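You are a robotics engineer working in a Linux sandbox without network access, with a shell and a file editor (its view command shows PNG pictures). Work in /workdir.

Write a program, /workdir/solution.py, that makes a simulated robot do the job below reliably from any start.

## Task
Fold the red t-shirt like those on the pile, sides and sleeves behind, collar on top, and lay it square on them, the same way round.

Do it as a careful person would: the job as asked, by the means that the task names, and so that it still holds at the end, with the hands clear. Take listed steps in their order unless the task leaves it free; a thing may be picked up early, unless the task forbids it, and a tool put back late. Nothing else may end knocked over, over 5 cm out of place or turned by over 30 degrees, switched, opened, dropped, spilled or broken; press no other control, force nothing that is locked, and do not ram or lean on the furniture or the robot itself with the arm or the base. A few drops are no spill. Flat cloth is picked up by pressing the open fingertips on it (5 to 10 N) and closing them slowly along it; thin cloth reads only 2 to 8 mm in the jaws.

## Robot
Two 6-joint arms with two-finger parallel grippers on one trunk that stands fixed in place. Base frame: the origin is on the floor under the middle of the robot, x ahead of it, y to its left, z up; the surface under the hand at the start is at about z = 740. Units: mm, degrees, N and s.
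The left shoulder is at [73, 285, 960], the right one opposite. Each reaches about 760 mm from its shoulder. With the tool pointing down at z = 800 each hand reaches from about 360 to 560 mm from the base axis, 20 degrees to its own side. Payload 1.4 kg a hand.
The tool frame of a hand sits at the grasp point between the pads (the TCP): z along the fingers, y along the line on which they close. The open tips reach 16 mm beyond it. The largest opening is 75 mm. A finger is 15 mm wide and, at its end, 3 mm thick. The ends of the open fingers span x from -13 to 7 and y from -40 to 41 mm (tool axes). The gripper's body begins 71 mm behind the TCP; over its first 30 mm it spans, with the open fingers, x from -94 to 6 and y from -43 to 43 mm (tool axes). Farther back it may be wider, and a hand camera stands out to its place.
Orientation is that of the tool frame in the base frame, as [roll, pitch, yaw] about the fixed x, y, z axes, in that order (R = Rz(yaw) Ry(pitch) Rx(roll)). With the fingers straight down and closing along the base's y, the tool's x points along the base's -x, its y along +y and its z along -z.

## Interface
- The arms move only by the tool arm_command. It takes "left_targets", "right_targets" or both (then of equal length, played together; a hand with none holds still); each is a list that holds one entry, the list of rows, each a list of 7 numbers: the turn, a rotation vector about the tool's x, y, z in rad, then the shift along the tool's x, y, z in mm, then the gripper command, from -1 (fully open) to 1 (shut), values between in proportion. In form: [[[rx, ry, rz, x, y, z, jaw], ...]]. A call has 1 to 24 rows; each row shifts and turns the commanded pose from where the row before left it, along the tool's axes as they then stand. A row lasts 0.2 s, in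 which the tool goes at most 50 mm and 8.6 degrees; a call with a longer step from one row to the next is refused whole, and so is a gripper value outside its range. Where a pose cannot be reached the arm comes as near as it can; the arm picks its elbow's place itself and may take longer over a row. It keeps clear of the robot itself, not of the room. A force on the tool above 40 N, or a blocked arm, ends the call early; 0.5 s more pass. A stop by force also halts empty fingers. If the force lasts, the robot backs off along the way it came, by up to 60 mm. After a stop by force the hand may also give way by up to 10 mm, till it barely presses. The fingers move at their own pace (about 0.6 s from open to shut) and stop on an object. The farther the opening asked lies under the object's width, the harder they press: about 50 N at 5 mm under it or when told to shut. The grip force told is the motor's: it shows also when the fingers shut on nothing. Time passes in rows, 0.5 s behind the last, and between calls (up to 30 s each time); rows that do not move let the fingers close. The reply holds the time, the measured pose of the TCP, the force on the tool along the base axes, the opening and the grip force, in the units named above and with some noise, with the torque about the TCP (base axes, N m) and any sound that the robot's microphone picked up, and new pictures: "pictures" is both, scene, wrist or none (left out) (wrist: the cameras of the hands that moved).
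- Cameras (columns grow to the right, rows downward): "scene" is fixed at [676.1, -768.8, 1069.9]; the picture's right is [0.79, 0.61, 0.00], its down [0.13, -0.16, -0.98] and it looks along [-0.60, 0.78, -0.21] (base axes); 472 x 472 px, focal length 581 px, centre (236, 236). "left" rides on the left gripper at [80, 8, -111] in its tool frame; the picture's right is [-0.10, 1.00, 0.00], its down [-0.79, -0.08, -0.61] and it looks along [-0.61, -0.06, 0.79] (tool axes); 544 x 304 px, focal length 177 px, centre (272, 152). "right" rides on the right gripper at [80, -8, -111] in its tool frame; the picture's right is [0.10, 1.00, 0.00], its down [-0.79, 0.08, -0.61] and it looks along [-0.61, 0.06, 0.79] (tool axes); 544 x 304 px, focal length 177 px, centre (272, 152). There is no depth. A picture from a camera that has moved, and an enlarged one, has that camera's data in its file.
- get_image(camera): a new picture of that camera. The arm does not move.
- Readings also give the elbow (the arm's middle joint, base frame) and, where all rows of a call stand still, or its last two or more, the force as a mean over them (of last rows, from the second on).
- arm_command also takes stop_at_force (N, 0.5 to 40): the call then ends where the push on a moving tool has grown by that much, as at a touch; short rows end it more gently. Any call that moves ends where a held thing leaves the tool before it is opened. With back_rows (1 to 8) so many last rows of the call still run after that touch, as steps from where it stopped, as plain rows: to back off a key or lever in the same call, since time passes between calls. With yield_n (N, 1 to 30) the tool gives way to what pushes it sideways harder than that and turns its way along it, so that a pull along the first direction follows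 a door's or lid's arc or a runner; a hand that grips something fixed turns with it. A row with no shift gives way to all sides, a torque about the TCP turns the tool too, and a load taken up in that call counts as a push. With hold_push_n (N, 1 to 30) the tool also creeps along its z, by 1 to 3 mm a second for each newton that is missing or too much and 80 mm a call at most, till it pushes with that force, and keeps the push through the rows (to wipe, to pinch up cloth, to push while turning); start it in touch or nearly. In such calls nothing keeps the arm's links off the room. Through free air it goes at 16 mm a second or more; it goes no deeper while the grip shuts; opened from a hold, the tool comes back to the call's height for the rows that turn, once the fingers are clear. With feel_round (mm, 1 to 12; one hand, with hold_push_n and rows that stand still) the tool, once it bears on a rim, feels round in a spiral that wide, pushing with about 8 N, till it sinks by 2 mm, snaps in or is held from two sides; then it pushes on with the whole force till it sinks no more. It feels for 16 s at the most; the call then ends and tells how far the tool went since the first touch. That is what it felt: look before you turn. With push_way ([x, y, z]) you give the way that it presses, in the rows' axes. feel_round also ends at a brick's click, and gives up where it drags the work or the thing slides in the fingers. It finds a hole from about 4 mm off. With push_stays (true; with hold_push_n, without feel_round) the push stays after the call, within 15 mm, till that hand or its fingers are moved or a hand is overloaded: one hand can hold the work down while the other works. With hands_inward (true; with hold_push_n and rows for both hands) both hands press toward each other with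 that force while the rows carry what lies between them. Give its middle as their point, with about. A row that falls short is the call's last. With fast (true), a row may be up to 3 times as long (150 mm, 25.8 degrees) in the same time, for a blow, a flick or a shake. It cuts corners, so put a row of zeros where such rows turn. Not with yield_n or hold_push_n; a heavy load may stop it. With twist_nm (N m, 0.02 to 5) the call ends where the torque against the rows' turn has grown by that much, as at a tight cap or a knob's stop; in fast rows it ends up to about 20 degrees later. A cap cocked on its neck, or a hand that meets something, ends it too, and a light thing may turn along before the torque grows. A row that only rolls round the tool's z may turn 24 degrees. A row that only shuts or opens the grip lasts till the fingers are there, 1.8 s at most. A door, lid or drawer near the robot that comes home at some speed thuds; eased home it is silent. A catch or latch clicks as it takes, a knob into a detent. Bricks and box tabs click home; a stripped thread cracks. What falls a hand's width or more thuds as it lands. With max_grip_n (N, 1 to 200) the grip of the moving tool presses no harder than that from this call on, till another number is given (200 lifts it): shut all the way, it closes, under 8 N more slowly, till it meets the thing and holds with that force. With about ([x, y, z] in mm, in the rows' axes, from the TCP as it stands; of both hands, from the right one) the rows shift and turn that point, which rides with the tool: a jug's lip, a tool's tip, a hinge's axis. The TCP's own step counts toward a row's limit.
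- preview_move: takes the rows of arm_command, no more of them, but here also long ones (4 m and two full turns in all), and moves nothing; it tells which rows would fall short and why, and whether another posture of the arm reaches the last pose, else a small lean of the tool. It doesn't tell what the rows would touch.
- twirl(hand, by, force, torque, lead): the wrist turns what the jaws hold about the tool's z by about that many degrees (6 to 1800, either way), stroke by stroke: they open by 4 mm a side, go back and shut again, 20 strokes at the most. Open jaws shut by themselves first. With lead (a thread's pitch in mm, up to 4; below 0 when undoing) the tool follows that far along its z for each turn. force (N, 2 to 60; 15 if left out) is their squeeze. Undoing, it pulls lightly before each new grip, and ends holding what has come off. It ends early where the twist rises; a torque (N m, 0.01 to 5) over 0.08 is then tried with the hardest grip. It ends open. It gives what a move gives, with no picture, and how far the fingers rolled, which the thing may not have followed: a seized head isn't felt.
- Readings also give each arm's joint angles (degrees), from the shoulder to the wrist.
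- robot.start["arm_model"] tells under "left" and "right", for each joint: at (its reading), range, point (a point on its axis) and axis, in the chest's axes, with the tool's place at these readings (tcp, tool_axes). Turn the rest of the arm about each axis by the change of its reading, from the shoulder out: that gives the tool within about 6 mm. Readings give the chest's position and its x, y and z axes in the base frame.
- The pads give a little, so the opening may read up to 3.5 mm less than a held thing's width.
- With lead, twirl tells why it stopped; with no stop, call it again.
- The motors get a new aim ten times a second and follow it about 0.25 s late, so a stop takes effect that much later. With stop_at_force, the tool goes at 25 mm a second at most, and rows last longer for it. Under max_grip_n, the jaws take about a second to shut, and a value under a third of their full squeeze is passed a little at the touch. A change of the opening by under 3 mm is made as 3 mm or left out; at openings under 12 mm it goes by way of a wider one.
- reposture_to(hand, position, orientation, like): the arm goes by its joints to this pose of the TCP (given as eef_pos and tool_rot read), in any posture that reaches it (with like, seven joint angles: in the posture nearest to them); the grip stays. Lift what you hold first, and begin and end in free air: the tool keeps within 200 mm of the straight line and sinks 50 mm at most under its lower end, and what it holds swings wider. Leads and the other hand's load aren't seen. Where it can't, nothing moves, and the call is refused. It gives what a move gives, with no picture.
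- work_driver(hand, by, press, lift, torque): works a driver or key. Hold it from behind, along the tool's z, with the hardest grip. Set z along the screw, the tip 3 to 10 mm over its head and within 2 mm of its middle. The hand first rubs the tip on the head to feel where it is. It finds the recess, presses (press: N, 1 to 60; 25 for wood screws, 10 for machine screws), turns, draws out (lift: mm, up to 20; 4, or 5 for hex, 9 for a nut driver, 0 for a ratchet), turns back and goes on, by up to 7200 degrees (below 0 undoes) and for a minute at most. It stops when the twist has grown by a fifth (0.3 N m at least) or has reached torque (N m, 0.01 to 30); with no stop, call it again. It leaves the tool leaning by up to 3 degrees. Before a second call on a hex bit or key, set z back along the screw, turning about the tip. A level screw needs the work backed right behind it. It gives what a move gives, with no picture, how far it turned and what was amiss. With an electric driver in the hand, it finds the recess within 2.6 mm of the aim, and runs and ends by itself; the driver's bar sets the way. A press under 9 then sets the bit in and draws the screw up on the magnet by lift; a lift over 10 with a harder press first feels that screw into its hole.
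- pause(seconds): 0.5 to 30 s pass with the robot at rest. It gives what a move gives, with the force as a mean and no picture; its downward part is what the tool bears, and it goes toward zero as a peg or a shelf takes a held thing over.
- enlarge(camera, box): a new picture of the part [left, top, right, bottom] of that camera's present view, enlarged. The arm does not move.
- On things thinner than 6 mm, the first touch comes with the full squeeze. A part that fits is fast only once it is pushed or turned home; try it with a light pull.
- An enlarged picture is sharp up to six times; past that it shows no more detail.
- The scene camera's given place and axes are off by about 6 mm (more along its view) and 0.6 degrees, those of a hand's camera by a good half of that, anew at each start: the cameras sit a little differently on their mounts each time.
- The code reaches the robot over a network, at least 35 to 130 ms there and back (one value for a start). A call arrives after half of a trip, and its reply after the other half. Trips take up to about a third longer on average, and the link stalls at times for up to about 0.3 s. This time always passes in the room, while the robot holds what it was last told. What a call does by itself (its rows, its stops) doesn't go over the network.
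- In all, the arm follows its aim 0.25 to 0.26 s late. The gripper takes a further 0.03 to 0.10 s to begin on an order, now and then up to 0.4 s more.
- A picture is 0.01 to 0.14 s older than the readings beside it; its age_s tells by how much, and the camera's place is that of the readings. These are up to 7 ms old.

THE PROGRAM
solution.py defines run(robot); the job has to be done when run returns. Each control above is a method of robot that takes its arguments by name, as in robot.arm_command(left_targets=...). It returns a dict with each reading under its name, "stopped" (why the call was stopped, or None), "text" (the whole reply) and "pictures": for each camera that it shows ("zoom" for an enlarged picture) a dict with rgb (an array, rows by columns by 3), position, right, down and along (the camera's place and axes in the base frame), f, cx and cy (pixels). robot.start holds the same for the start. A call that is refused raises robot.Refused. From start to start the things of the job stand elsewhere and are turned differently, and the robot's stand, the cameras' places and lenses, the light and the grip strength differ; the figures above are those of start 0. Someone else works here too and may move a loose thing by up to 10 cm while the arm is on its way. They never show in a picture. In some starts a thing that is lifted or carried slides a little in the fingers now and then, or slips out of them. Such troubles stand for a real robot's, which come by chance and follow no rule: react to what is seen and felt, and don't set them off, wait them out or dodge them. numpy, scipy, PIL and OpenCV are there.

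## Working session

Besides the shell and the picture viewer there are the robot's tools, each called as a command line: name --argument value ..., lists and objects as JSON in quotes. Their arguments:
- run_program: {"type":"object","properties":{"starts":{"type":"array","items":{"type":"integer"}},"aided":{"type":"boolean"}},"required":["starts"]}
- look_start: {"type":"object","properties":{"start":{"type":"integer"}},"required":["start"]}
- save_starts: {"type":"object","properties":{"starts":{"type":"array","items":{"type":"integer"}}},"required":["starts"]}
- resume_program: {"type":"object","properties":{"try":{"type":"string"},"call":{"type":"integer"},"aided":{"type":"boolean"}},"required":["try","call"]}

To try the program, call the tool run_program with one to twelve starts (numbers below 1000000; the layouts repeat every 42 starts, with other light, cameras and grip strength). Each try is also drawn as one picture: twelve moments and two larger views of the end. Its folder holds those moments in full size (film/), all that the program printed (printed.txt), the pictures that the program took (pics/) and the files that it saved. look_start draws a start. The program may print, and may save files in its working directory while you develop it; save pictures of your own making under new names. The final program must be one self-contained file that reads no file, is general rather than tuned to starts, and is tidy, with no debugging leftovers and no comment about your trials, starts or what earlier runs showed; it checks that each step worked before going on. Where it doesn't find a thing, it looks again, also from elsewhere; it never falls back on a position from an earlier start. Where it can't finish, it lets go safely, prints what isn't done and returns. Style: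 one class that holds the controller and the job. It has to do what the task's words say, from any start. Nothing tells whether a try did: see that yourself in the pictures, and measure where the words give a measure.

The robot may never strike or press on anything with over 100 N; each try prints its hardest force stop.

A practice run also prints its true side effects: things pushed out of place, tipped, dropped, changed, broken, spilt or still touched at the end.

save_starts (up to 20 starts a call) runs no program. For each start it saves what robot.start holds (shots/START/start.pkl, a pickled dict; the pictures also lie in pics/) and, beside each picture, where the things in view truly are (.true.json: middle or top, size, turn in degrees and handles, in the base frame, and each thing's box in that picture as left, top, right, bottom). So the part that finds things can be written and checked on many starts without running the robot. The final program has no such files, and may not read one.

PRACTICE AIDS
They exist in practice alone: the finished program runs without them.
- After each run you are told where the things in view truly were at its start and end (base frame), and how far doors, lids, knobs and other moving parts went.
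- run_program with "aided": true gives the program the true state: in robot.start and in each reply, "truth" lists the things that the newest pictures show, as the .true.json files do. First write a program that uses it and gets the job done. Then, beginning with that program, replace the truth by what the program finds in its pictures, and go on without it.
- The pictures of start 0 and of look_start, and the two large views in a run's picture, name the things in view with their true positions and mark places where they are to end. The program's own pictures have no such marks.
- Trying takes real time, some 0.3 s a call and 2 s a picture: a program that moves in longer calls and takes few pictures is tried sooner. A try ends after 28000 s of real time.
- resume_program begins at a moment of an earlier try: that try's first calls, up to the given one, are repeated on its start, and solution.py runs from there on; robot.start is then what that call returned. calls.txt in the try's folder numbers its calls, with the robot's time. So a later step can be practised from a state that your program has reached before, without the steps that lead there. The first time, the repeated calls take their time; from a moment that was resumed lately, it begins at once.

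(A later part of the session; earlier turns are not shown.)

```bash
cd /workdir; ls; ls dev tools; wc -l dev/core.py dev/lab.py dev/exp25.py; sed -n 1,420p dev/core.py
```

```text
dev
pics
runs
shots
solution.py
start0
tools
view
dev:
__pycache__
base.py
core.py
core15.py
core16.py
core17.py
core18.py
core22.py
core23.py
core24.py
core25.py
dry.py
exp13.py
exp14.py
exp15.py
exp16.py
exp17.py
exp18.py
exp22.py
exp23.py
exp24.py
exp25.py
fake.py
lab.py
lab16.py
lab17.py
lab18.py
lab24.py

tools:
c122.py
cal.py
cal2.py
cal3.py
cal4.py
cal5.py
calviews.py
camchk.py
ch.py
chk.py
col.py
edge.py
edges.py
ends.py
f.py
fin.py
flap.py
hang.py
hang2.py
l23.py
l24.py
m.py
mm.py
mont.py
ov.py
rel.py
sh.py
slv.py
t1.py
t2.py
tip.py
tips.py
tips2.py
tips3.py
tips4.py
v.py
wb.py
 1134 dev/core.py
   76 dev/lab.py
   29 dev/exp25.py
 1239 total
"""Fold the red t-shirt from the basket and lay it on the pile of folded ones."""
from collections import namedtuple
from contextlib import suppress
from itertools import product

import cv2
import numpy as np
from scipy.ndimage import map_coordinates
from scipy.optimize import least_squares, minimize
from scipy.spatial.transform import Rotation, Slerp

UP = np.array([0.0, 0.0, 1.0])
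SIDE = {"left": 1.0, "right": -1.0}
OTHER = {"left": "right", "right": "left"}

# The arm: links (mm), the bend built into the forearm and the joints' ranges (degrees).
UPPER_ARM, FOREARM, WRIST, HAND, BEND = 264.0, 252.3, 74.0, np.array([44.0, 0.0, 166.4]), 13.76
LOW = np.array([-148.0, -88, 2, -88, 2, -118])
HIGH = np.array([173.0, 118, 175, 88, 178, 118])
FINGER = 16.0
WIDEST = 75.0
REST = np.array([-15.0, 0, 105, 70, 90, 0])
# Postures that show the table in front of the robot from many sides.
SURVEY = {
    "left": [[-21, -6, 123, 79, 43, 99], [45, 22, 55, 74, 84, 107], [34, -3, 89, 51, 66, 86],
             [36, 6, 125, 2, 59, -91], [25, 39, 61, 72, 92, -32], [77, 11, 114, 76, 134, -100]],
    "right": [[-39, -3, 138, 67, 45, 101], [-30, -5, 136, 27, 41, 108], [20, 11, 123, 11, 53, 105],
              [44, 37, 49, 71, 85, 99], [55, 34, 73, 79, 131, -2], [20, -23, 149, 10, 50, -102]],
}
# Spread of an arm's errors: joint zeros, camera shift, camera turn, shift of the whole arm.
ERROR_SPREAD = np.repeat([0.6, 2.5, 3.5, 0.35, 4.0], 3)

# The table and what stands on it. Charts of it have 1 mm pixels, columns along x, rows along y.
TABLE, PILE_TOP, RIM = 740.0, 779.0, 820.0
CHART_ORIGIN, CHART_SIZE = np.array([100.0, -1060.0]), (700, 1340)
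BASKET_HALF, PILE_HALF = np.array([148.0, 113.0]), np.array([114.5, 94.5])
# The flat shirt, measured from the middle of its neck: u toward the hem, v to the left.
TOP_EDGE = ([0, 25, 51, 132, 238], [0, -3, -13, 33, 92])
LENGTH, BODY_HALF = 410.0, 154.0
# The strip that is left once the sides are folded in: its half width, and where the hands take it.
STRIP_HALF, GRIP_ACROSS, GRIP_FROM, GRIP_TO = 90.0, 66.0, 8.0, 60.0
DROP = LENGTH + 7 - GRIP_TO
ATTEMPTS = 6

Place = namedtuple("Place", "middle angle")
BASKET_ZONE = Place(np.array([420.0, -310.0, RIM]), 0.0)
ASIDE = Place(np.array([325.0, -840.0, RIM]), -65.0)
HANG = {"left": np.array([465.0, 200.0, 1420.0]), "right": np.array([465.0, -200.0, 1380.0])}
View = namedtuple("View", "rgb eye axes focal centre free")
# A grip on the top edge: how far out it is, how far its outer end is turned to the hem, how the tool leans.
Grip = namedtuple("Grip", "across twist lean")


class Setback(Exception):
    """A step did not work out."""


class FaceUp(Setback):
    """The shirt has come to lie on its back."""


class Untidy(Setback):
    """The shirt lies on the pile, but not neatly."""


def vec(*values):
    return np.array(values, float)


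def unit(v):
    return np.asarray(v, float) / max(np.linalg.norm(v), 1e-9)


def turn(axis, degrees):
    return Rotation.from_rotvec(unit(axis) * np.radians(degrees)).as_matrix()


def heading(degrees):
    a = np.radians(degrees)
    return np.stack([np.cos(a), np.sin(a), 0 * a], -1)


def angle_of(v):
    return np.degrees(np.arctan2(v[1], v[0]))


def level(point, z):
    return vec(point[0], point[1], z)


def tool(yaw, lean):
    """Tool axes with the fingers down, leaning toward the heading yaw and closing across it."""
    return turn(UP, yaw) @ turn([0, 1, 0], 180 - lean)


def foot(hand):
    return vec(60, 300 * SIDE[hand], 960)


def bearing(hand, point):
    return angle_of(point - foot(hand))


def forward(hand, q):
    """Place and axes of the tool for one set of joint angles or for an array of sets."""
    q, s = np.asarray(q, float), -SIDE[hand]
    out, pitch = heading(s * q[..., 0]), q[..., 1:4].sum(-1)
    place = foot(hand) + 20 * out
    for length, slope in ((UPPER_ARM, q[..., 1]), (FOREARM, q[..., 1] + q[..., 2] - BEND), (WRIST, pitch)):
        slope = np.radians(slope)[..., None]
        place = place + length * (out * np.sin(slope) + UP * np.cos(slope))
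    arm = Rotation.from_euler("ZY", np.stack([s * q[..., 0], pitch], -1), degrees=True)
    wrist = Rotation.from_euler("XZ", np.stack([s * (q[..., 4] - 90), s * q[..., 5]], -1), degrees=True)
    axes = (arm * wrist).as_matrix()
    return place + axes @ HAND, axes


def inverse(hand, place, axes):
    """Joint angles for a tool pose; out of reach, the arm is stretched toward it."""
    s, w = -SIDE[hand], place - axes @ HAND - foot(hand)
    yaw = angle_of(w)
    out = heading(yaw)
    pitch = (np.degrees(np.arctan2(axes[:, 2] @ out, axes[2, 2])) + 60) % 360 - 60
    m = tool(yaw, 180 - pitch).T @ axes
    u, v = w @ out - 20 - WRIST * np.sin(np.radians(pitch)), w[2] - WRIST * np.cos(np.radians(pitch))
    elbow = np.arccos(np.clip((u * u + v * v - UPPER_ARM ** 2 - FOREARM ** 2) / (2 * UPPER_ARM * FOREARM), -1, 1))
    lift = np.degrees(np.arctan2(u, v) - np.arctan2(FOREARM * np.sin(elbow), UPPER_ARM + FOREARM * np.cos(elbow)))
    elbow = np.degrees(elbow) + BEND
    return vec(s * yaw, lift, elbow, pitch - lift - elbow, 90 + s * np.degrees(np.arctan2(-m[1, 2], m[2, 2])),
               s * np.degrees(np.arctan2(-m[0, 1], m[0, 0])))


def comfortable(q, height):
    """Whether no joint is near its limit, nor the elbow stretched; only the table is worth a long reach."""
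    return min((q - LOW).min(), (HIGH - q).min()) >= 3 and q[2] - BEND >= np.interp(height, [800, 1000], [15, 36])


def rows_along(tracks, openings, step, gently):
    """The rows that take the hands along these tracks of joint readings, in time with each other."""
    poses = {hand: forward(hand, track) for hand, track in tracks.items()}
    poses = {hand: (p, Rotation.from_matrix(a)) for hand, (p, a) in poses.items()}
    cost = np.max([np.maximum(np.linalg.norm(np.diff(p, axis=0), axis=1) / step,
                              np.degrees((r[:-1].inv() * r[1:]).magnitude()) / 8) for p, r in poses.values()], 0)
    clock = np.r_[0, np.cumsum(cost + 1e-6)]
    share = np.linspace(0, 1, int(np.ceil(clock[-1] * (1.6 if gently else 1))) + 1)
    ticks = clock[-1] * ((1 - np.cos(np.pi * share)) / 2 if gently else share)
    rows = {}
    for hand, (p, r) in poses.items():
        p, r = np.array([np.interp(ticks, clock, c) for c in p.T]).T, Slerp(clock, r)(ticks)
        rows[hand] = np.c_[(r[:-1].inv() * r[1:]).as_rotvec(), r[:-1].inv().apply(np.diff(p, axis=0)),
                           np.full(len(ticks) - 1, 1 - 2 * openings[hand] / WIDEST)].tolist()
    return rows


def drift(hand, error):
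    """Shift of an arm with these errors; its readings agree with the room in front of its foot."""
    q = vec(20, 15, 115, 50, 90, 20)
    return error[12:] + forward(hand, q)[0] - forward(hand, q + error[:6])[0]


def corrected(view, hand, q, error):
    """The view with the camera where it truly is on an arm with these errors."""
    (p0, a0), (p1, a1) = forward(hand, q), forward(hand, q + error[:6])
    mount = Rotation.from_rotvec(np.radians(error[9:12])).as_matrix()
    return view._replace(eye=p1 + drift(hand, error) + a1 @ (a0.T @ (view.eye - p0) + error[6:9]),
                         axes=view.axes @ a0 @ mount.T @ a1.T)


def project(view, points):
    d = (points - view.eye) @ view.axes.T
    return view.centre + view.focal * d[..., :2] / np.maximum(d[..., 2:], 1e-3)


def rays(view, pixels):
    d = (np.asarray(pixels, float) - view.centre) / view.focal
    return np.concatenate([d, np.ones_like(d[..., :1])], -1) @ view.axes


def finger_clearance(u, v, opening=0.0):
    """How far a direction (in pixels from a hand camera's centre) lies clear of the gripper."""
    return np.minimum(70 - v, np.maximum(-34 - v, 0.85 * (abs(u) - 0.65 * (v + 34 + opening))))


def chart(view, z):
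    """The picture spread out on the level z, and where it shows that level."""
    x, y = np.meshgrid(*(o + np.arange(n, dtype=np.float32) for o, n in zip(CHART_ORIGIN, CHART_SIZE)))
    uv = project(view, np.stack([x, y, np.full_like(x, z)], -1)).astype(np.float32) - 0.5
    uv = np.clip(uv, -9, 9999)
    return cv2.remap(view.rgb, uv, None, cv2.INTER_LINEAR), cv2.remap(view.free, uv, None, cv2.INTER_NEAREST) > 0


def white_balance(rgb):
    """Gains that take the colour cast out of a camera's picture of the grey table."""
    light = rgb.min(2)
    grey = np.median(rgb[light >= np.percentile(light, 60)], 0)
    return grey.min() / grey


def redness(rgb):
    r, g, b = np.moveaxis(rgb.astype(np.float32), -1, 0)
    return (r - g - 2 * np.maximum(g - b, 0)) / (r + g + 20)


def is_red(rgb):
    return redness(rgb) > 0.2


def outlines(mask, least):
    """Outlines of the patches of a mask that cover at least so many pixels, the largest first."""
    found = cv2.findContours(mask.astype(np.uint8), cv2.RETR_EXTERNAL, cv2.CHAIN_APPROX_NONE)[0]
    return sorted((c[:, 0] for c in found if cv2.contourArea(c) >= least), key=cv2.contourArea, reverse=True)


def filled(outline, shape):
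    return cv2.drawContours(np.zeros(shape[:2], np.uint8), [outline], 0, 1, -1) > 0


def disc(size):
    return cv2.getStructuringElement(cv2.MORPH_ELLIPSE, (size, size))


def closed(mask, size):
    return cv2.morphologyEx(mask.astype(np.uint8), cv2.MORPH_CLOSE, disc(size)) > 0


def middle_of(mask):
    return np.argwhere(mask).mean(0)[::-1] + CHART_ORIGIN


def whiteness(rgb, patch):
    """How white the largest light spot inside a red patch is, from 0 to 1."""
    white = np.clip(1.15 - redness(rgb) / 0.3, 0, 1) * cv2.erode(patch.astype(np.uint8), disc(7))
    spots = outlines(white > 0.5, 0)
    return white * cv2.dilate(filled(spots[0], rgb.shape).astype(np.uint8), disc(15)) if spots else 0 * white


def printed_patch(rgb):
    """The red patch of a chart that encloses the most print, and that print."""
    patches = [filled(o, rgb.shape) for o in outlines(closed(is_red(rgb), 31), 15000)]
    prints = [whiteness(rgb, patch) for patch in patches]
    best = max(zip(patches, prints), key=lambda pair: (pair[1] > 0.5).sum(), default=None)
    return best if best and (best[1] > 0.5).sum() > 2000 else None


def match_print(pattern, white):
    """The affine map that lays the pattern on the print in a chart, or None."""
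    warp = np.float32(np.c_[np.eye(2), middle_of(white > 0.5) - CHART_ORIGIN - (len(pattern) - 1) / 2])
    try:
        for blur in (4, 2):
            score, warp = cv2.findTransformECC(cv2.GaussianBlur(pattern, (0, 0), blur),
                                               cv2.GaussianBlur(white, (0, 0), blur), warp, cv2.MOTION_AFFINE)
    except cv2.error:
        return None
    return warp if score > 0.88 else None


def fit_rim(views, near):
    """Place of the basket whose rim, a thin light line, is best seen around a point, or None."""
    total, count = 0.0, 1e-3
    for view in views:
        rgb, seen = chart(view, RIM)
        light = cv2.GaussianBlur(rgb.min(2).astype(np.float32), (0, 0), 1.2)
        light = np.log(np.maximum(light, 0.5 * np.percentile(light[seen], 80)))
        ridge = cv2.morphologyEx(light, cv2.MORPH_TOPHAT, np.ones((13, 13), np.uint8))
        total, count = total + np.minimum(ridge, 0.15) * (seen & ~is_red(rgb)), count + seen
    ridge = np.float32(total / count)
    along = np.linspace(-0.85, 0.85, 12)
    rim = np.concatenate([np.c_[along, s + 0 * along][:, ::k] for s in (-1, 1) for k in (-1, 1)]) * BASKET_HALF

    def support(image, poses):
        u, v = heading(poses[:, 2:])[..., :2], heading(poses[:, 2:] + 90)[..., :2]
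        points = poses[:, None, :2] + rim[:, :1] * u + rim[:, 1:] * v - CHART_ORIGIN
        values = map_coordinates(image, [points[..., 1], points[..., 0]], order=1)
        return np.sqrt(values.reshape(len(poses), 4, -1).mean(2) + 1e-3).mean(1) ** 2

    steps = np.arange(-120, 121, 5.0)
    poses = np.stack(np.meshgrid(near.middle[0] + steps, near.middle[1] + steps, near.angle + np.arange(-45, 46, 3)), -1).reshape(-1, 3)
    best = poses[np.argmax(support(cv2.GaussianBlur(ridge, (0, 0), 3), poses))]
    fit = minimize(lambda x: -support(ridge, x[None])[0], best, method="Nelder-Mead",
                   options={"initial_simplex": best + np.r_[np.zeros((1, 3)), np.diag([3, 3, 1.5])]})
    return Place(level(fit.x, RIM), fit.x[2]) if -fit.fun > 0.05 else None


def lowest_ray(view, favoured, near=None):
    """The steepest ray to the hanging shirt: near the vertical through a ray, or else under its lowest broad lobe.

    Of two lobes that hang about equally low, it takes the one that lies in the favoured direction.
    """
    found = [outline for outline in outlines(is_red(view.rgb), 1000) if rays(view, outline)[:, 2].max() > 0]
    if not found:
        return None

    def directions(mask):
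        d = rays(view, np.argwhere(mask)[:, ::-1] + 0.5)
        return d / np.linalg.norm(d, axis=1, keepdims=True)

    shirt, width = filled(found[0], view.rgb.shape), 0.05
    if near is None:
        depth = cv2.distanceTransform(np.uint8(shirt), cv2.DIST_L2, 5)
        broad = directions(depth >= min(12, depth.max()))
        near, width = broad[np.argmin(broad[:, 2] - np.interp(broad @ favoured, [0.03, 0.11], [0, 0.07]))], 0.07
    shirt = directions(shirt)
    shirt = shirt[abs(shirt @ unit(np.cross(near, UP))) < width]
    return unit(shirt[shirt[:, 2] < shirt[:, 2].min() + 0.01].mean(0)) if len(shirt) else None


def spot(place, u, v, z):
    """The point u along a place's heading and v to the left of it, at the height z."""
    return level(place.middle + u * heading(place.angle) + v * heading(place.angle + 90), z)


def sample(image, place, u, v):
    """A chart's values at points given along and across a place's heading."""
    along, across = heading(place.angle), heading(place.angle + 90)
    x, y = (place.middle[i] - CHART_ORIGIN[i] + u * along[i] + v * across[i] for i in (0, 1))
    return map_coordinates(np.float32(image), np.broadcast_arrays(y, x), order=1)


def shirt_patch(view, pile):
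    """The patch of the chart that the shirt covers beside the pile, and whether its print shows."""
    rgb, seen = chart(view, TABLE + 4)
    corners = np.array([spot(pile, i * (PILE_HALF[0] + 4), j * (PILE_HALF[1] + 4), pile.middle[2] + 6)
                        for i in (-1, 1) for j in (-1, 1)])
    cast = view.eye + (corners - view.eye) * (view.eye[2] - TABLE - 4) / (view.eye[2] - corners[0, 2])
    hidden = filled(cv2.convexHull(np.int32(np.r_[corners, cast][:, :2] - CHART_ORIGIN)), rgb.shape)
    red = cv2.morphologyEx(np.uint8(is_red(rgb) & seen & ~hidden), cv2.MORPH_OPEN, disc(5))
    found = outlines(red, 8000)
    if not found:
        return None, False
    patch = filled(found[0], rgb.shape)
    return patch, (whiteness(rgb, patch) > 0.5).sum() > 1000


def top_edge(right, left):
    """Points of the shirt's top edge, so far to the right and left, with the way into the cloth."""
    v = np.r_[np.arange(-right, left + 1, 8.0), np.arange(-56, 57, 8.0)]
    return np.c_[np.interp(abs(v), *TOP_EDGE), v, 1.1 + 0 * v, 0 * v]


def body_outline():
    """Points round the flat shirt without its sleeves, with the way into the cloth."""
    seams = [(u, side * BODY_HALF, 0, -side) for u in np.arange(210.0, 380, 12) for side in (-1, 1)]
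    return np.r_[top_edge(125, 125), seams, [(LENGTH + 8, v, -1, 0) for v in np.arange(-120.0, 121, 20)]]


def fit_edge(patch, edge, near, reach=70.0, swing=24):
    """Place of the neck, heading for the hem, at which these edge points fit the patch best, and the misfit."""
    inside = np.uint8(patch)
    distance = cv2.distanceTransform(1 - inside, cv2.DIST_L2, 5) - cv2.distanceTransform(inside, cv2.DIST_L2, 5)

    def misfit(poses):
        along, across = heading(poses[:, 2:])[..., :2], heading(poses[:, 2:] + 90)[..., :2]
        total = 0
        for depth in (-6, 0, 6):
            u, v = (edge[:, :2] + depth * edge[:, 2:]).T[..., None]
            points = poses[:, None, :2] - CHART_ORIGIN + u * along + v * across
            total += np.log1p(((map_coordinates(distance, points.T[::-1], order=1, mode="nearest") + depth) / 3) ** 2)
        return total.mean(0) / 3

    border = outlines(patch, 0)[0][::3] + CHART_ORIGIN
    border = np.r_[border[np.linalg.norm(border - near.middle[:2], axis=1) < reach], [near.middle[:2]]]
    poses = np.array([(x, y, near.angle + a) for x, y in border for a in range(-swing, swing + 1, 3)])
    best = poses[np.argmin(misfit(poses))]
    fit = minimize(lambda x: misfit(x[None])[0], best, method="Nelder-Mead",
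                   options={"initial_simplex": best + np.r_[np.zeros((1, 3)), np.diag([2, 2, 2])]})
    return Place(level(fit.x, TABLE), fit.x[2]), fit.fun


def sleeve_spot(patch, neck, side):
    """Where to pinch the sleeve on this side, so far along and out from the neck; None if it is not spread out."""
    u, v = np.arange(20.0, 250), np.arange(BODY_HALF - 20, 280)
    covered = sample(patch, neck, u[:, None], side * v) > 0.5
    wide = np.flatnonzero(covered.sum(0) > 28)
    if not len(wide) or v[wide[-1]] < BODY_HALF + 25:
        return None
    out = min(wide[-1] - 24, 194 - int(v[0]))
    return u[covered[:, out + 10:out + 20].any(1)].mean(), v[out]


def side_edges(patch, neck, u):
    """How far the shirt reaches to the right and to the left of its middle line, so far from the neck."""
    v = np.arange(-300.0, 301)
    covered = sample(patch, neck, np.asarray(u, float)[:, None], v) > 0.5
    return -np.where(covered, v, 0).min(1), np.where(covered, v, 0).max(1)


def crossing(eyes, directions):
    """The point nearest to all rays."""
    across = [np.eye(3) - np.outer(d, d) for d in directions]
    return np.linalg.lstsq(sum(across), sum(a @ e for a, e in zip(across, eyes)), rcond=None)[0]


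def area(middle, half_x, half_y, z):
    return region(Place(middle, 0), (-half_x, half_x), (-half_y, half_y), z)


def region(place, along, across, z):
    """A grid of points over a rectangle that is given along and across a place's heading."""
    return np.array([spot(place, u, v, z) for u in np.linspace(*along, 5) for v in np.linspace(*across, 7)])


class ShirtFolder:
    """Drives both arms in the room's true frame and does the job with them."""

    def __init__(self, robot):
        self.robot = robot
        self.state = dict(robot.start)
        self.error = {hand: np.zeros(15) for hand in SIDE}
        self.jaw = {hand: min(self.state[hand + "_opening"], WIDEST) for hand in SIDE}
        self.mount, self.gains, self.grips = {}, {}, {}
        self.pile = None
        for hand in SIDE:
            picture, (place, axes) = robot.start["pictures"][hand], self.read_pose(hand)
            self.mount[hand] = (axes.T @ (picture["position"] - place),
                                np.array([picture[k] for k in ("right", "down", "along")]) @ axes)
            self.gains[hand] = white_balance(picture["rgb"])

    # ---- Moving ----

    def call(self, name, **arguments):
```

```bash
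cd /workdir; sed -n 420,800p dev/core.py
```

```text
    def call(self, name, **arguments):
        reply = getattr(self.robot, name)(**arguments)
        self.state.update(reply)
        return reply

    def read_pose(self, hand):
        axes = Rotation.from_euler("xyz", self.state[hand + "_tool_rot"], degrees=True).as_matrix()
        return vec(*self.state[hand + "_eef_pos"]), axes

    def joints(self, hand):
        return inverse(hand, *self.read_pose(hand))

    def pose(self, hand, q=None):
        """True place and axes of the fingertips, now or at these joint readings."""
        place, axes = forward(hand, (self.joints(hand) if q is None else q) + self.error[hand][:6])
        return place + drift(hand, self.error[hand]) + FINGER * axes[..., 2], axes

    def solve(self, hand, tip, axes):
        """Joint readings that put the fingertips there, leaning the tool as far as the reach asks."""
        tip, hinge = tip - drift(hand, self.error[hand]), heading(bearing(hand, tip) - 90)
        for height, lean in product((tip[2], TABLE), sorted(range(-60, 91), key=abs)):
            leant = turn(hinge, lean) @ axes
            for _ in range(4):
                q = inverse(hand, tip - FINGER * leant[:, 2], leant) - self.error[hand][:6]
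                if abs(q[5]) < HIGH[5] - 4:
                    break
                leant = leant @ turn(UP, SIDE[hand] * (q[5] - np.sign(q[5]) * (HIGH[5] - 6)))
            if comfortable(q, height):
                return q
        raise Setback(f"the {hand} hand cannot reach {tip.round()}")

    def send(self, rows, **options):
        for i in range(0, max(map(len, rows.values())), 24):
            reply = self.call("arm_command", **{h + "_targets": [r[i:i + 24]] for h, r in rows.items()}, **options)
            if reply["stopped"]:
                raise Setback(reply["stopped"].split(";")[0])

    def follow(self, tracks, step=44.0, gently=False):
        """Go through finely spaced joint readings, taking them up again where the hands stop short."""
        for _ in range(3):
            self.send(rows_along(tracks, self.jaw, step, gently))
            gaps = np.max([np.linalg.norm(forward(h, t)[0] - self.read_pose(h)[0], axis=1) for h, t in tracks.items()], 0)
            if gaps[-1] < 30:
                return
            tracks = {hand: [self.joints(hand), *track[np.argmin(gaps):]] for hand, track in tracks.items()}
        raise Setback("a hand falls short of its aim")

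    def swing(self, postures, **pace):
        """Go to joint readings by turning the joints evenly."""
        self.follow({hand: np.linspace(self.joints(hand), q, 40) for hand, q in postures.items()}, **pace)

    def travel(self, ways, step=44.0, gently=False):
        """Take the fingertips along straight lines through poses, as many for each hand."""
        tracks = {}
        for hand, way in ways.items():
            tracks[hand] = [self.joints(hand)]
            for (p0, a0), (p1, a1) in zip([self.pose(hand)] + way, way):
                spin = Rotation.from_matrix(a0.T @ a1).as_rotvec()
                for t in np.linspace(0, 1, 13)[1:]:
                    axes = a0 @ Rotation.from_rotvec(t * spin).as_matrix()
                    tracks[hand].append(self.solve(hand, p0 + t * (p1 - p0), axes))
        self.follow(tracks, step, gently)

    def settle(self, goals, within=3.5):
        """Take up what the soft joints have left short of these poses."""
        for _ in range(2):
            short = {h: [g] for h, g in goals.items() if np.linalg.norm(self.pose(h)[0] - g[0]) > within}
            if short:
                self.travel(short)

    def jaws(self, openings, rows=1, **options):
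        """Bring the jaws to these openings over so many rows while the tools stand still."""
        steps = {hand: np.linspace(self.jaw[hand], opening, rows + 1)[1:] for hand, opening in openings.items()}
        self.jaw.update(openings)
        self.send({h: [[0.0] * 6 + [1 - 2 * float(o) / WIDEST] for o in s] for h, s in steps.items()}, **options)

    def holds(self, hand):
        return self.jaw[hand] == 0 and self.state[hand + "_opening"] > 0.8

    def check_hold(self, *hands):
        if not all(map(self.holds, hands)):
            raise Setback("the shirt slipped from the fingers")

    # ---- Seeing ----

    def snap(self, hand, points=None):
        """A view from a hand's camera, enlarged to the points if any are given."""
        picture = self.call("get_image", camera=hand)["pictures"][hand]
        view = self.as_view(hand, picture)
        if points is not None:
            uv = project(view, points)
            box = np.r_[np.maximum(uv.min(0) - 12, 0), np.minimum(uv.max(0) + 12, view.rgb.shape[1::-1])]
            view = self.as_view(hand, self.call("enlarge", camera=hand, box=[int(b) for b in box])["pictures"]["zoom"])
        return view

    def as_view(self, hand, picture):
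        view = View(np.uint8(picture["rgb"] * self.gains[hand]), vec(*picture["position"]),
                    np.array([picture[k] for k in ("right", "down", "along")]), picture["f"],
                    vec(picture["cx"], picture["cy"]), None)
        pixels = np.stack(np.meshgrid(*map(np.arange, view.rgb.shape[1::-1])), -1)
        d = rays(view, pixels) @ self.read_pose(hand)[1] @ self.mount[hand][1].T
        free = finger_clearance(*np.moveaxis(177 * d[..., :2] / d[..., 2:], -1, 0), self.jaw[hand]) > 0
        return corrected(view._replace(free=free.astype(np.uint8)), hand, self.joints(hand), self.error[hand])

    def viewpoint(self, hand, points, lowest=930.0):
        """Joint readings from which the camera sees level points large, squarely and clear of the fingers."""
        offset, camera = self.mount[hand]
        low, high = np.maximum(LOW + 6, [-95, -35, 35, -90, 35, -120]), np.minimum(HIGH - 6, [75, 120, 180, 90, 145, 120])

        def merit(q):
            tip, axes = self.pose(hand, q)
            eye = tip + axes @ (offset - FINGER * UP)
            d = points - eye[:, None]
            seen = d @ axes @ camera.T
            u, v = np.moveaxis(177 * seen[..., :2] / np.maximum(seen[..., 2:], 1), -1, 0)
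            margin = np.minimum(np.minimum(250 - abs(u), v + 150), finger_clearance(u, v)).min(1)
            distance = np.linalg.norm(d, axis=2)
            facing = np.maximum(-d[..., 2] / distance, 1e-6)
            return ((np.log(facing / distance ** 2) + 2 * facing).mean(1) + 0.1 * np.minimum(margin - 6, 0)
                    - 0.05 * np.maximum(lowest - np.minimum(tip[:, 2], eye[:, 2] - 20), 0)
                    - 0.05 * np.maximum(160 - np.minimum(tip[:, 0], eye[:, 0]), 0) - 0.002 * abs(q - REST).max(1))

        random = np.random.default_rng(0)
        q = random.uniform(low, high, (4000, 6))
        for spread in (15, 10, 6, 4, 2, 1):
            q = q[np.argsort(-merit(q))[:30]]
            q = np.clip(np.r_[q, np.repeat(q, 30, 0) + random.normal(0, spread, (900, 6))], low, high)
        return q[np.argmax(merit(q))]

    def aim(self, hand, points):
        self.jaw[hand] = 0.0
        self.swing({hand: self.viewpoint(hand, points)})
        self.call("pause", seconds=1.0)

    def look(self, hand, points):
        self.aim(hand, points)
        return self.snap(hand, points)

    def rest(self, *hands):
        self.swing({hand: REST for hand in hands})

    def calibrate(self):
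        """Find both arms' errors from the print on the pile as it shows from many postures; gives its place."""
        self.jaw = {hand: 0.0 for hand in SIDE}
        self.rest(*SIDE)
        for aside in (0, 6, -6):
            shots = []
            for hand in SIDE:
                for posture in SURVEY[hand]:
                    self.swing({hand: posture + vec(aside, 0, 0, 0, 0, 0)})
                    self.call("pause", seconds=0.5)
                    view = self.snap(hand)
                    found = printed_patch(chart(view, PILE_TOP)[0])
                    if found:
                        shots.append((hand, self.joints(hand), view, found[1]))
                self.rest(hand)
            mark = self.fit_errors(shots)
            if mark is not None:
                return mark
        raise Setback("the print on the pile is not to be made out")

    def fit_errors(self, shots):
        """Set the arms' errors so that all views of the print agree; gives its place, or None if they don't."""
        marks = 40.0 * np.array([(0, 0), (1, 0), (-1, 0), (0, 1), (0, -1)])
        seen = []
        for *_, white in sorted(shots, key=lambda shot: -shot[2].axes[2, 2] ** 2):
            pattern = cv2.getRectSubPix(white, (161, 161), tuple(middle_of(white > 0.5) - CHART_ORIGIN))
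            warps = [(shot, match_print(pattern, shot[3])) for shot in shots]
            seen = max(seen, [(hand, q, view, np.c_[marks + 80, np.ones(5)] @ warp.T + CHART_ORIGIN)
                              for (hand, q, view, _), warp in warps if warp is not None], key=len)
            if len(seen) == len(shots):
                break
        if min(sum(shot[0] == hand for shot in seen) for hand in SIDE) < 4:
            return None

        def misfit(x):
            points = x[30:33] + np.c_[marks @ (np.eye(2) + x[33:].reshape(2, 2)), np.zeros(5)]
            error = dict(zip(SIDE, x[:30].reshape(2, 15)))
            pixels = [project(corrected(view, hand, q, error[hand]), points)
                      - project(view, np.c_[spots, np.full(5, PILE_TOP)]) for hand, q, view, spots in seen]
            return np.r_[np.ravel(pixels) / 0.7, x[:30] / np.tile(ERROR_SPREAD, 2), (x[32] - PILE_TOP) / 3]

        fit = least_squares(misfit, np.r_[np.zeros(30), seen[0][3][0], PILE_TOP, np.zeros(4)], x_scale="jac")
        if np.std(fit.fun[:-31]) > 1.5:
            return None
        self.error = dict(zip(SIDE, fit.x[:30].reshape(2, 15)))
        return fit.x[30:33]

    # ---- The pile and the basket ----

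    def find_pile(self, near):
        """Place of the pile's top; its angle points to the collar."""
        for half in (150, 230):
            found = printed_patch(chart(self.look("left", area(near, half, half, PILE_TOP)), PILE_TOP)[0])
            if found:
                middle, size, angle = cv2.minAreaRect(outlines(found[0], 0)[0])
                near, angle = level(middle + CHART_ORIGIN, PILE_TOP), (angle + 45) % 90 - 45
                if abs(min(size) - 185) < 15 and abs(max(size) - 223) < 15:
                    return Place(near + 4 * heading(angle), angle)
        raise Setback("the pile is not to be seen")

    def find_basket(self, *places):
        """Place of the basket, looked for from several sides round each of these places."""
        for near in places:
            views = []
            for shift in (0, -90, 90):
                self.aim("right", area(near.middle + vec(0, shift, 0), 150, 130, RIM - 30))
                views.append(self.snap("right"))
                basket = fit_rim(views, near)
                if basket:
                    return basket
        raise Setback("the basket is not to be seen")

    def move_basket(self, basket, goal):
        """Slide the basket to the goal, again if it does not stand there; gives its place."""
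        for _ in range(4):
            basket = self.find_basket(*((goal, basket) if self.slide_basket(basket, goal) else (basket, goal)))
            if np.linalg.norm(basket.middle - goal.middle) < 28 and abs(basket.angle - goal.angle) < 12:
                return basket
        raise Setback("the basket does not go where it should")

    def slide_basket(self, basket, goal):
        """Take the basket by its left wall and slide it round the right arm's foot; tells whether it was held."""
        def grip_at(place):
            return level(place.middle + BASKET_HALF[1] * heading(place.angle + 90), RIM - 28), tool(place.angle, 30)

        base = level(foot("right"), RIM)
        ends = np.array([(np.linalg.norm(p.middle - base), bearing("right", p.middle), p.angle) for p in (basket, goal)])
        way = [grip_at(Place(base + r * heading(a), angle)) for r, a, angle in np.linspace(*ends, 7)[1:]]
        tip, axes = grip_at(basket)
        self.jaw["right"] = 44.0
        self.swing({"right": self.solve("right", tip + 120 * UP, axes)})
        self.travel({"right": [(tip + 45 * UP, axes)]})
        self.settle({"right": (tip + 45 * UP, axes)})
        self.travel({"right": [(tip, axes)]}, 25)
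        self.jaws({"right": 0.0})
        held = self.holds("right")
        if held:
            self.travel({"right": way})
        self.jaws({"right": 30.0})
        tip, axes = self.pose("right")
        self.travel({"right": [(tip + 50 * UP, axes), (tip - 50 * axes[:, 2] + 100 * UP, axes)]})
        return held

    # ---- Handling cloth ----

    def upright(self, hand, tip, lean=0.0, roll=0.0):
        """The reachable pose at tip whose tool leans nearest to so much away from the arm's foot."""
        return tip, self.pose(hand, self.solve(hand, tip, tool(bearing(hand, tip), lean) @ turn(UP, roll)))[1]

    def least_lean(self, hand, tip, yaw, lean):
        """How far, from this lean up, the tool has to lean toward yaw to press on the table at tip."""
        for lean in range(lean, 46):
            axes = tool(yaw, lean)
            pressed = tip - drift(hand, self.error[hand]) - 22 * UP - (FINGER - 4) * axes[:, 2]
            if comfortable(inverse(hand, pressed, axes) - self.error[hand][:6], TABLE):
                return lean
        raise Setback(f"the {hand} hand cannot pinch at {tip.round()}")

    def squarely(self, hand, tip, yaw, lean=0):
        """The pose at tip with level fingertips that close across yaw."""
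        return tip, tool(yaw, self.least_lean(hand, tip, yaw, lean))

    def strokes(self, hand, steps, openings):
        """Rows that shift a hand by these steps, in the room's axes, with the jaws at these openings."""
        self.jaw[hand] = openings[-1]
        return np.c_[0 * steps, steps @ self.pose(hand)[1], 1 - 2 * openings / WIDEST].tolist()

    def approach(self, spots, opening, hover):
        """Bring the open fingertips from so high above to just over these poses, the right hand first."""
        for hand, (tip, axes) in sorted(spots.items(), reverse=True):
            self.jaw[hand] = opening
            self.swing({hand: self.solve(hand, tip + hover * UP, axes)})
        near = {hand: (tip + 12 * UP, axes) for hand, (tip, axes) in spots.items()}
        self.travel({hand: [pose] for hand, pose in near.items()})
        self.settle(near)

    def press(self, hand, push, rows, slant):
        """Go through rows with the fingertips pressed down; gives the way of the push.

        The soft wrist would skid if the push did not slant back toward the arm.
        """
        tip, axes = self.pose(hand)
        way = unit(-UP - slant * level(axes[:, 2], 0) - 0.1 * heading(bearing(hand, tip)))
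        for rows in (rows, [[0.0] * 6 + rows[-1][6:]] * 3):
            if not self.call("arm_command", hold_push_n=float(-push * way[2]), push_way=(way @ axes).tolist(),
                             **{hand + "_targets": [rows]})["stopped"]:
                break
        return way

    def pinch(self, spots, inward, opening=46.0, hover=60.0, follow=0.0):
        """Press the open fingertips on cloth at these poses and shut them, going inward by follow as they shut.

        Where that catches nothing, they try again a little farther in.
        """
        for again in range(3):
            self.approach({hand: (tip + 6 * again * inward, axes) for hand, (tip, axes) in spots.items()},
                          opening + 6 * again, hover)
            shut, ways = np.interp(range(12), [4, 10], [0, 1]), {}
            for hand, (_, axes) in spots.items():
                rows = self.strokes(hand, np.outer(np.diff(shut, prepend=0), follow * inward), (1 - shut) * self.jaw[hand])
                ways[hand] = self.press(hand, 6.5 + 1.5 * again, rows, 1.2 + 0.4 * axes[2, 2])
            self.travel({hand: [(self.pose(hand)[0] - 22 * way + 12 * UP, self.pose(hand)[1])] for hand, way in ways.items()})
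            if all(map(self.holds, spots)):
                return
            self.let_go({hand: np.zeros(3) for hand in spots}, 44.0)
        raise Setback("the fingers catch no cloth")

    def let_go(self, shifts, opening=32.0, rise=6.0):
        """Open the jaws, draw them off the cloth by these shifts and lift them."""
        self.jaws({hand: opening for hand in shifts})
        poses = {hand: self.pose(hand) for hand in shifts}
        self.travel({hand: [(tip + shifts[hand] + rise * UP, axes), (tip + 1.2 * shifts[hand] + 70 * UP, axes)]
                     for hand, (tip, axes) in poses.items()}, 25)

    def set_down(self):
        """Lay down what the hands still hold, well beside the pile, and take them away."""
        holding = [hand for hand in SIDE if self.holds(hand)]
        for hand in SIDE:
            tip, axes = self.pose(hand)
            if holding[-1:] == [hand]:
                free = vec(380, -340 + 60 * SIDE[hand], 1180)
                self.travel({hand: [(level(tip, max(tip[2], 1180)), axes), self.upright(hand, free, 45),
                                    self.upright(hand, level(free, TABLE + 50))]})
            self.jaws({hand: 44.0})
            tip, axes = self.pose(hand)
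            self.travel({hand: [(level(tip - 40 * axes[:, 2], max(tip[2], 960)), axes)]})
            self.rest(hand)

    # ---- From the basket to the table ----

    def take_from_basket(self, basket):
        """Pinch the sleeve at the near end of the heap and lift it; tells whether the shirt was in the basket."""
        view = self.look("right", area(basket.middle - 50 * heading(basket.angle), 90, 90, TABLE + 10))
        along = heading(basket.angle)
        heaps = [o + CHART_ORIGIN for o in outlines(is_red(chart(view, TABLE + 8)[0]), 4000)]
        heaps = [o for o in heaps if np.linalg.norm(o.mean(0) - basket.middle[:2]) < 170]
        if not heaps:
            return False
        tip = spot(Place(level(heaps[0][np.argmin(heaps[0] @ along[:2])], 0), basket.angle), 17, -8, TABLE + 6)
        axes = self.pose("right", self.solve("right", tip + 10 * UP, tool(basket.angle, 0)))[1]
        self.watch_post("left")
        self.pinch({"right": (tip, axes)}, along, 45.0, 130.0)
        base, toward = level(foot("right"), 0), bearing("right", tip)
        way = [self.upright("right", base + r * heading(toward + a) + z * UP, lean)
               for r, a, z, lean in ((550, 8, 1200, 65), (500, 18, 1350, 90))]
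        self.travel({"right": [(level(tip, 940), axes)] + way})
        return True

    def take_from_table(self, toward):
        """Pinch the corner that lies farthest toward this heading and lift it; tells whether the shirt lay there."""
        try:
            patch, _ = self.survey(self.place_for_shirt(262, 20, 268), (-30, 420), (-230, 230))
        except Setback:
            return False
        border = outlines(patch, 0)[0] + CHART_ORIGIN
        corner = border[np.argmax(border @ heading(toward)[:2])]
        inward = unit(level(border[np.linalg.norm(border - corner, axis=1) < 50].mean(0) - corner, 0))
        self.take_up(level(corner, TABLE + 6) + 26 * inward, inward)
        return True

    def take_from_pile(self):
        """Pinch the collar of the badly folded shirt and lift it off the pile."""
        self.rest("left")
        self.take_up(spot(self.pile, 88, -30, PILE_TOP + 22), -heading(self.pile.angle))

    def take_up(self, tip, inward):
        self.pinch({"right": self.squarely("right", tip, bearing("right", tip))}, inward, 40.0)
        self.travel({"right": [self.upright("right", level(tip, 1100), 30), self.upright("right", vec(480, -260, 1340), 85)]})
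        self.watch_post("left")

    def watch_post(self, hand, height=1053.0, lean=55.0):
        """Turn a hand's camera to where the shirt ends that hangs from the other."""
        hang = HANG[OTHER[hand]]
        toward = bearing(hand, hang)
        self.jaw[hand] = 56.0
        self.swing({hand: self.solve(hand, level(hang, height) - 175 * heading(toward), tool(toward, lean))})

    def sight_low_tip(self, hand, near=None):
        """A camera's place and its ray to the low tip of the hanging shirt, once that is at rest.
```

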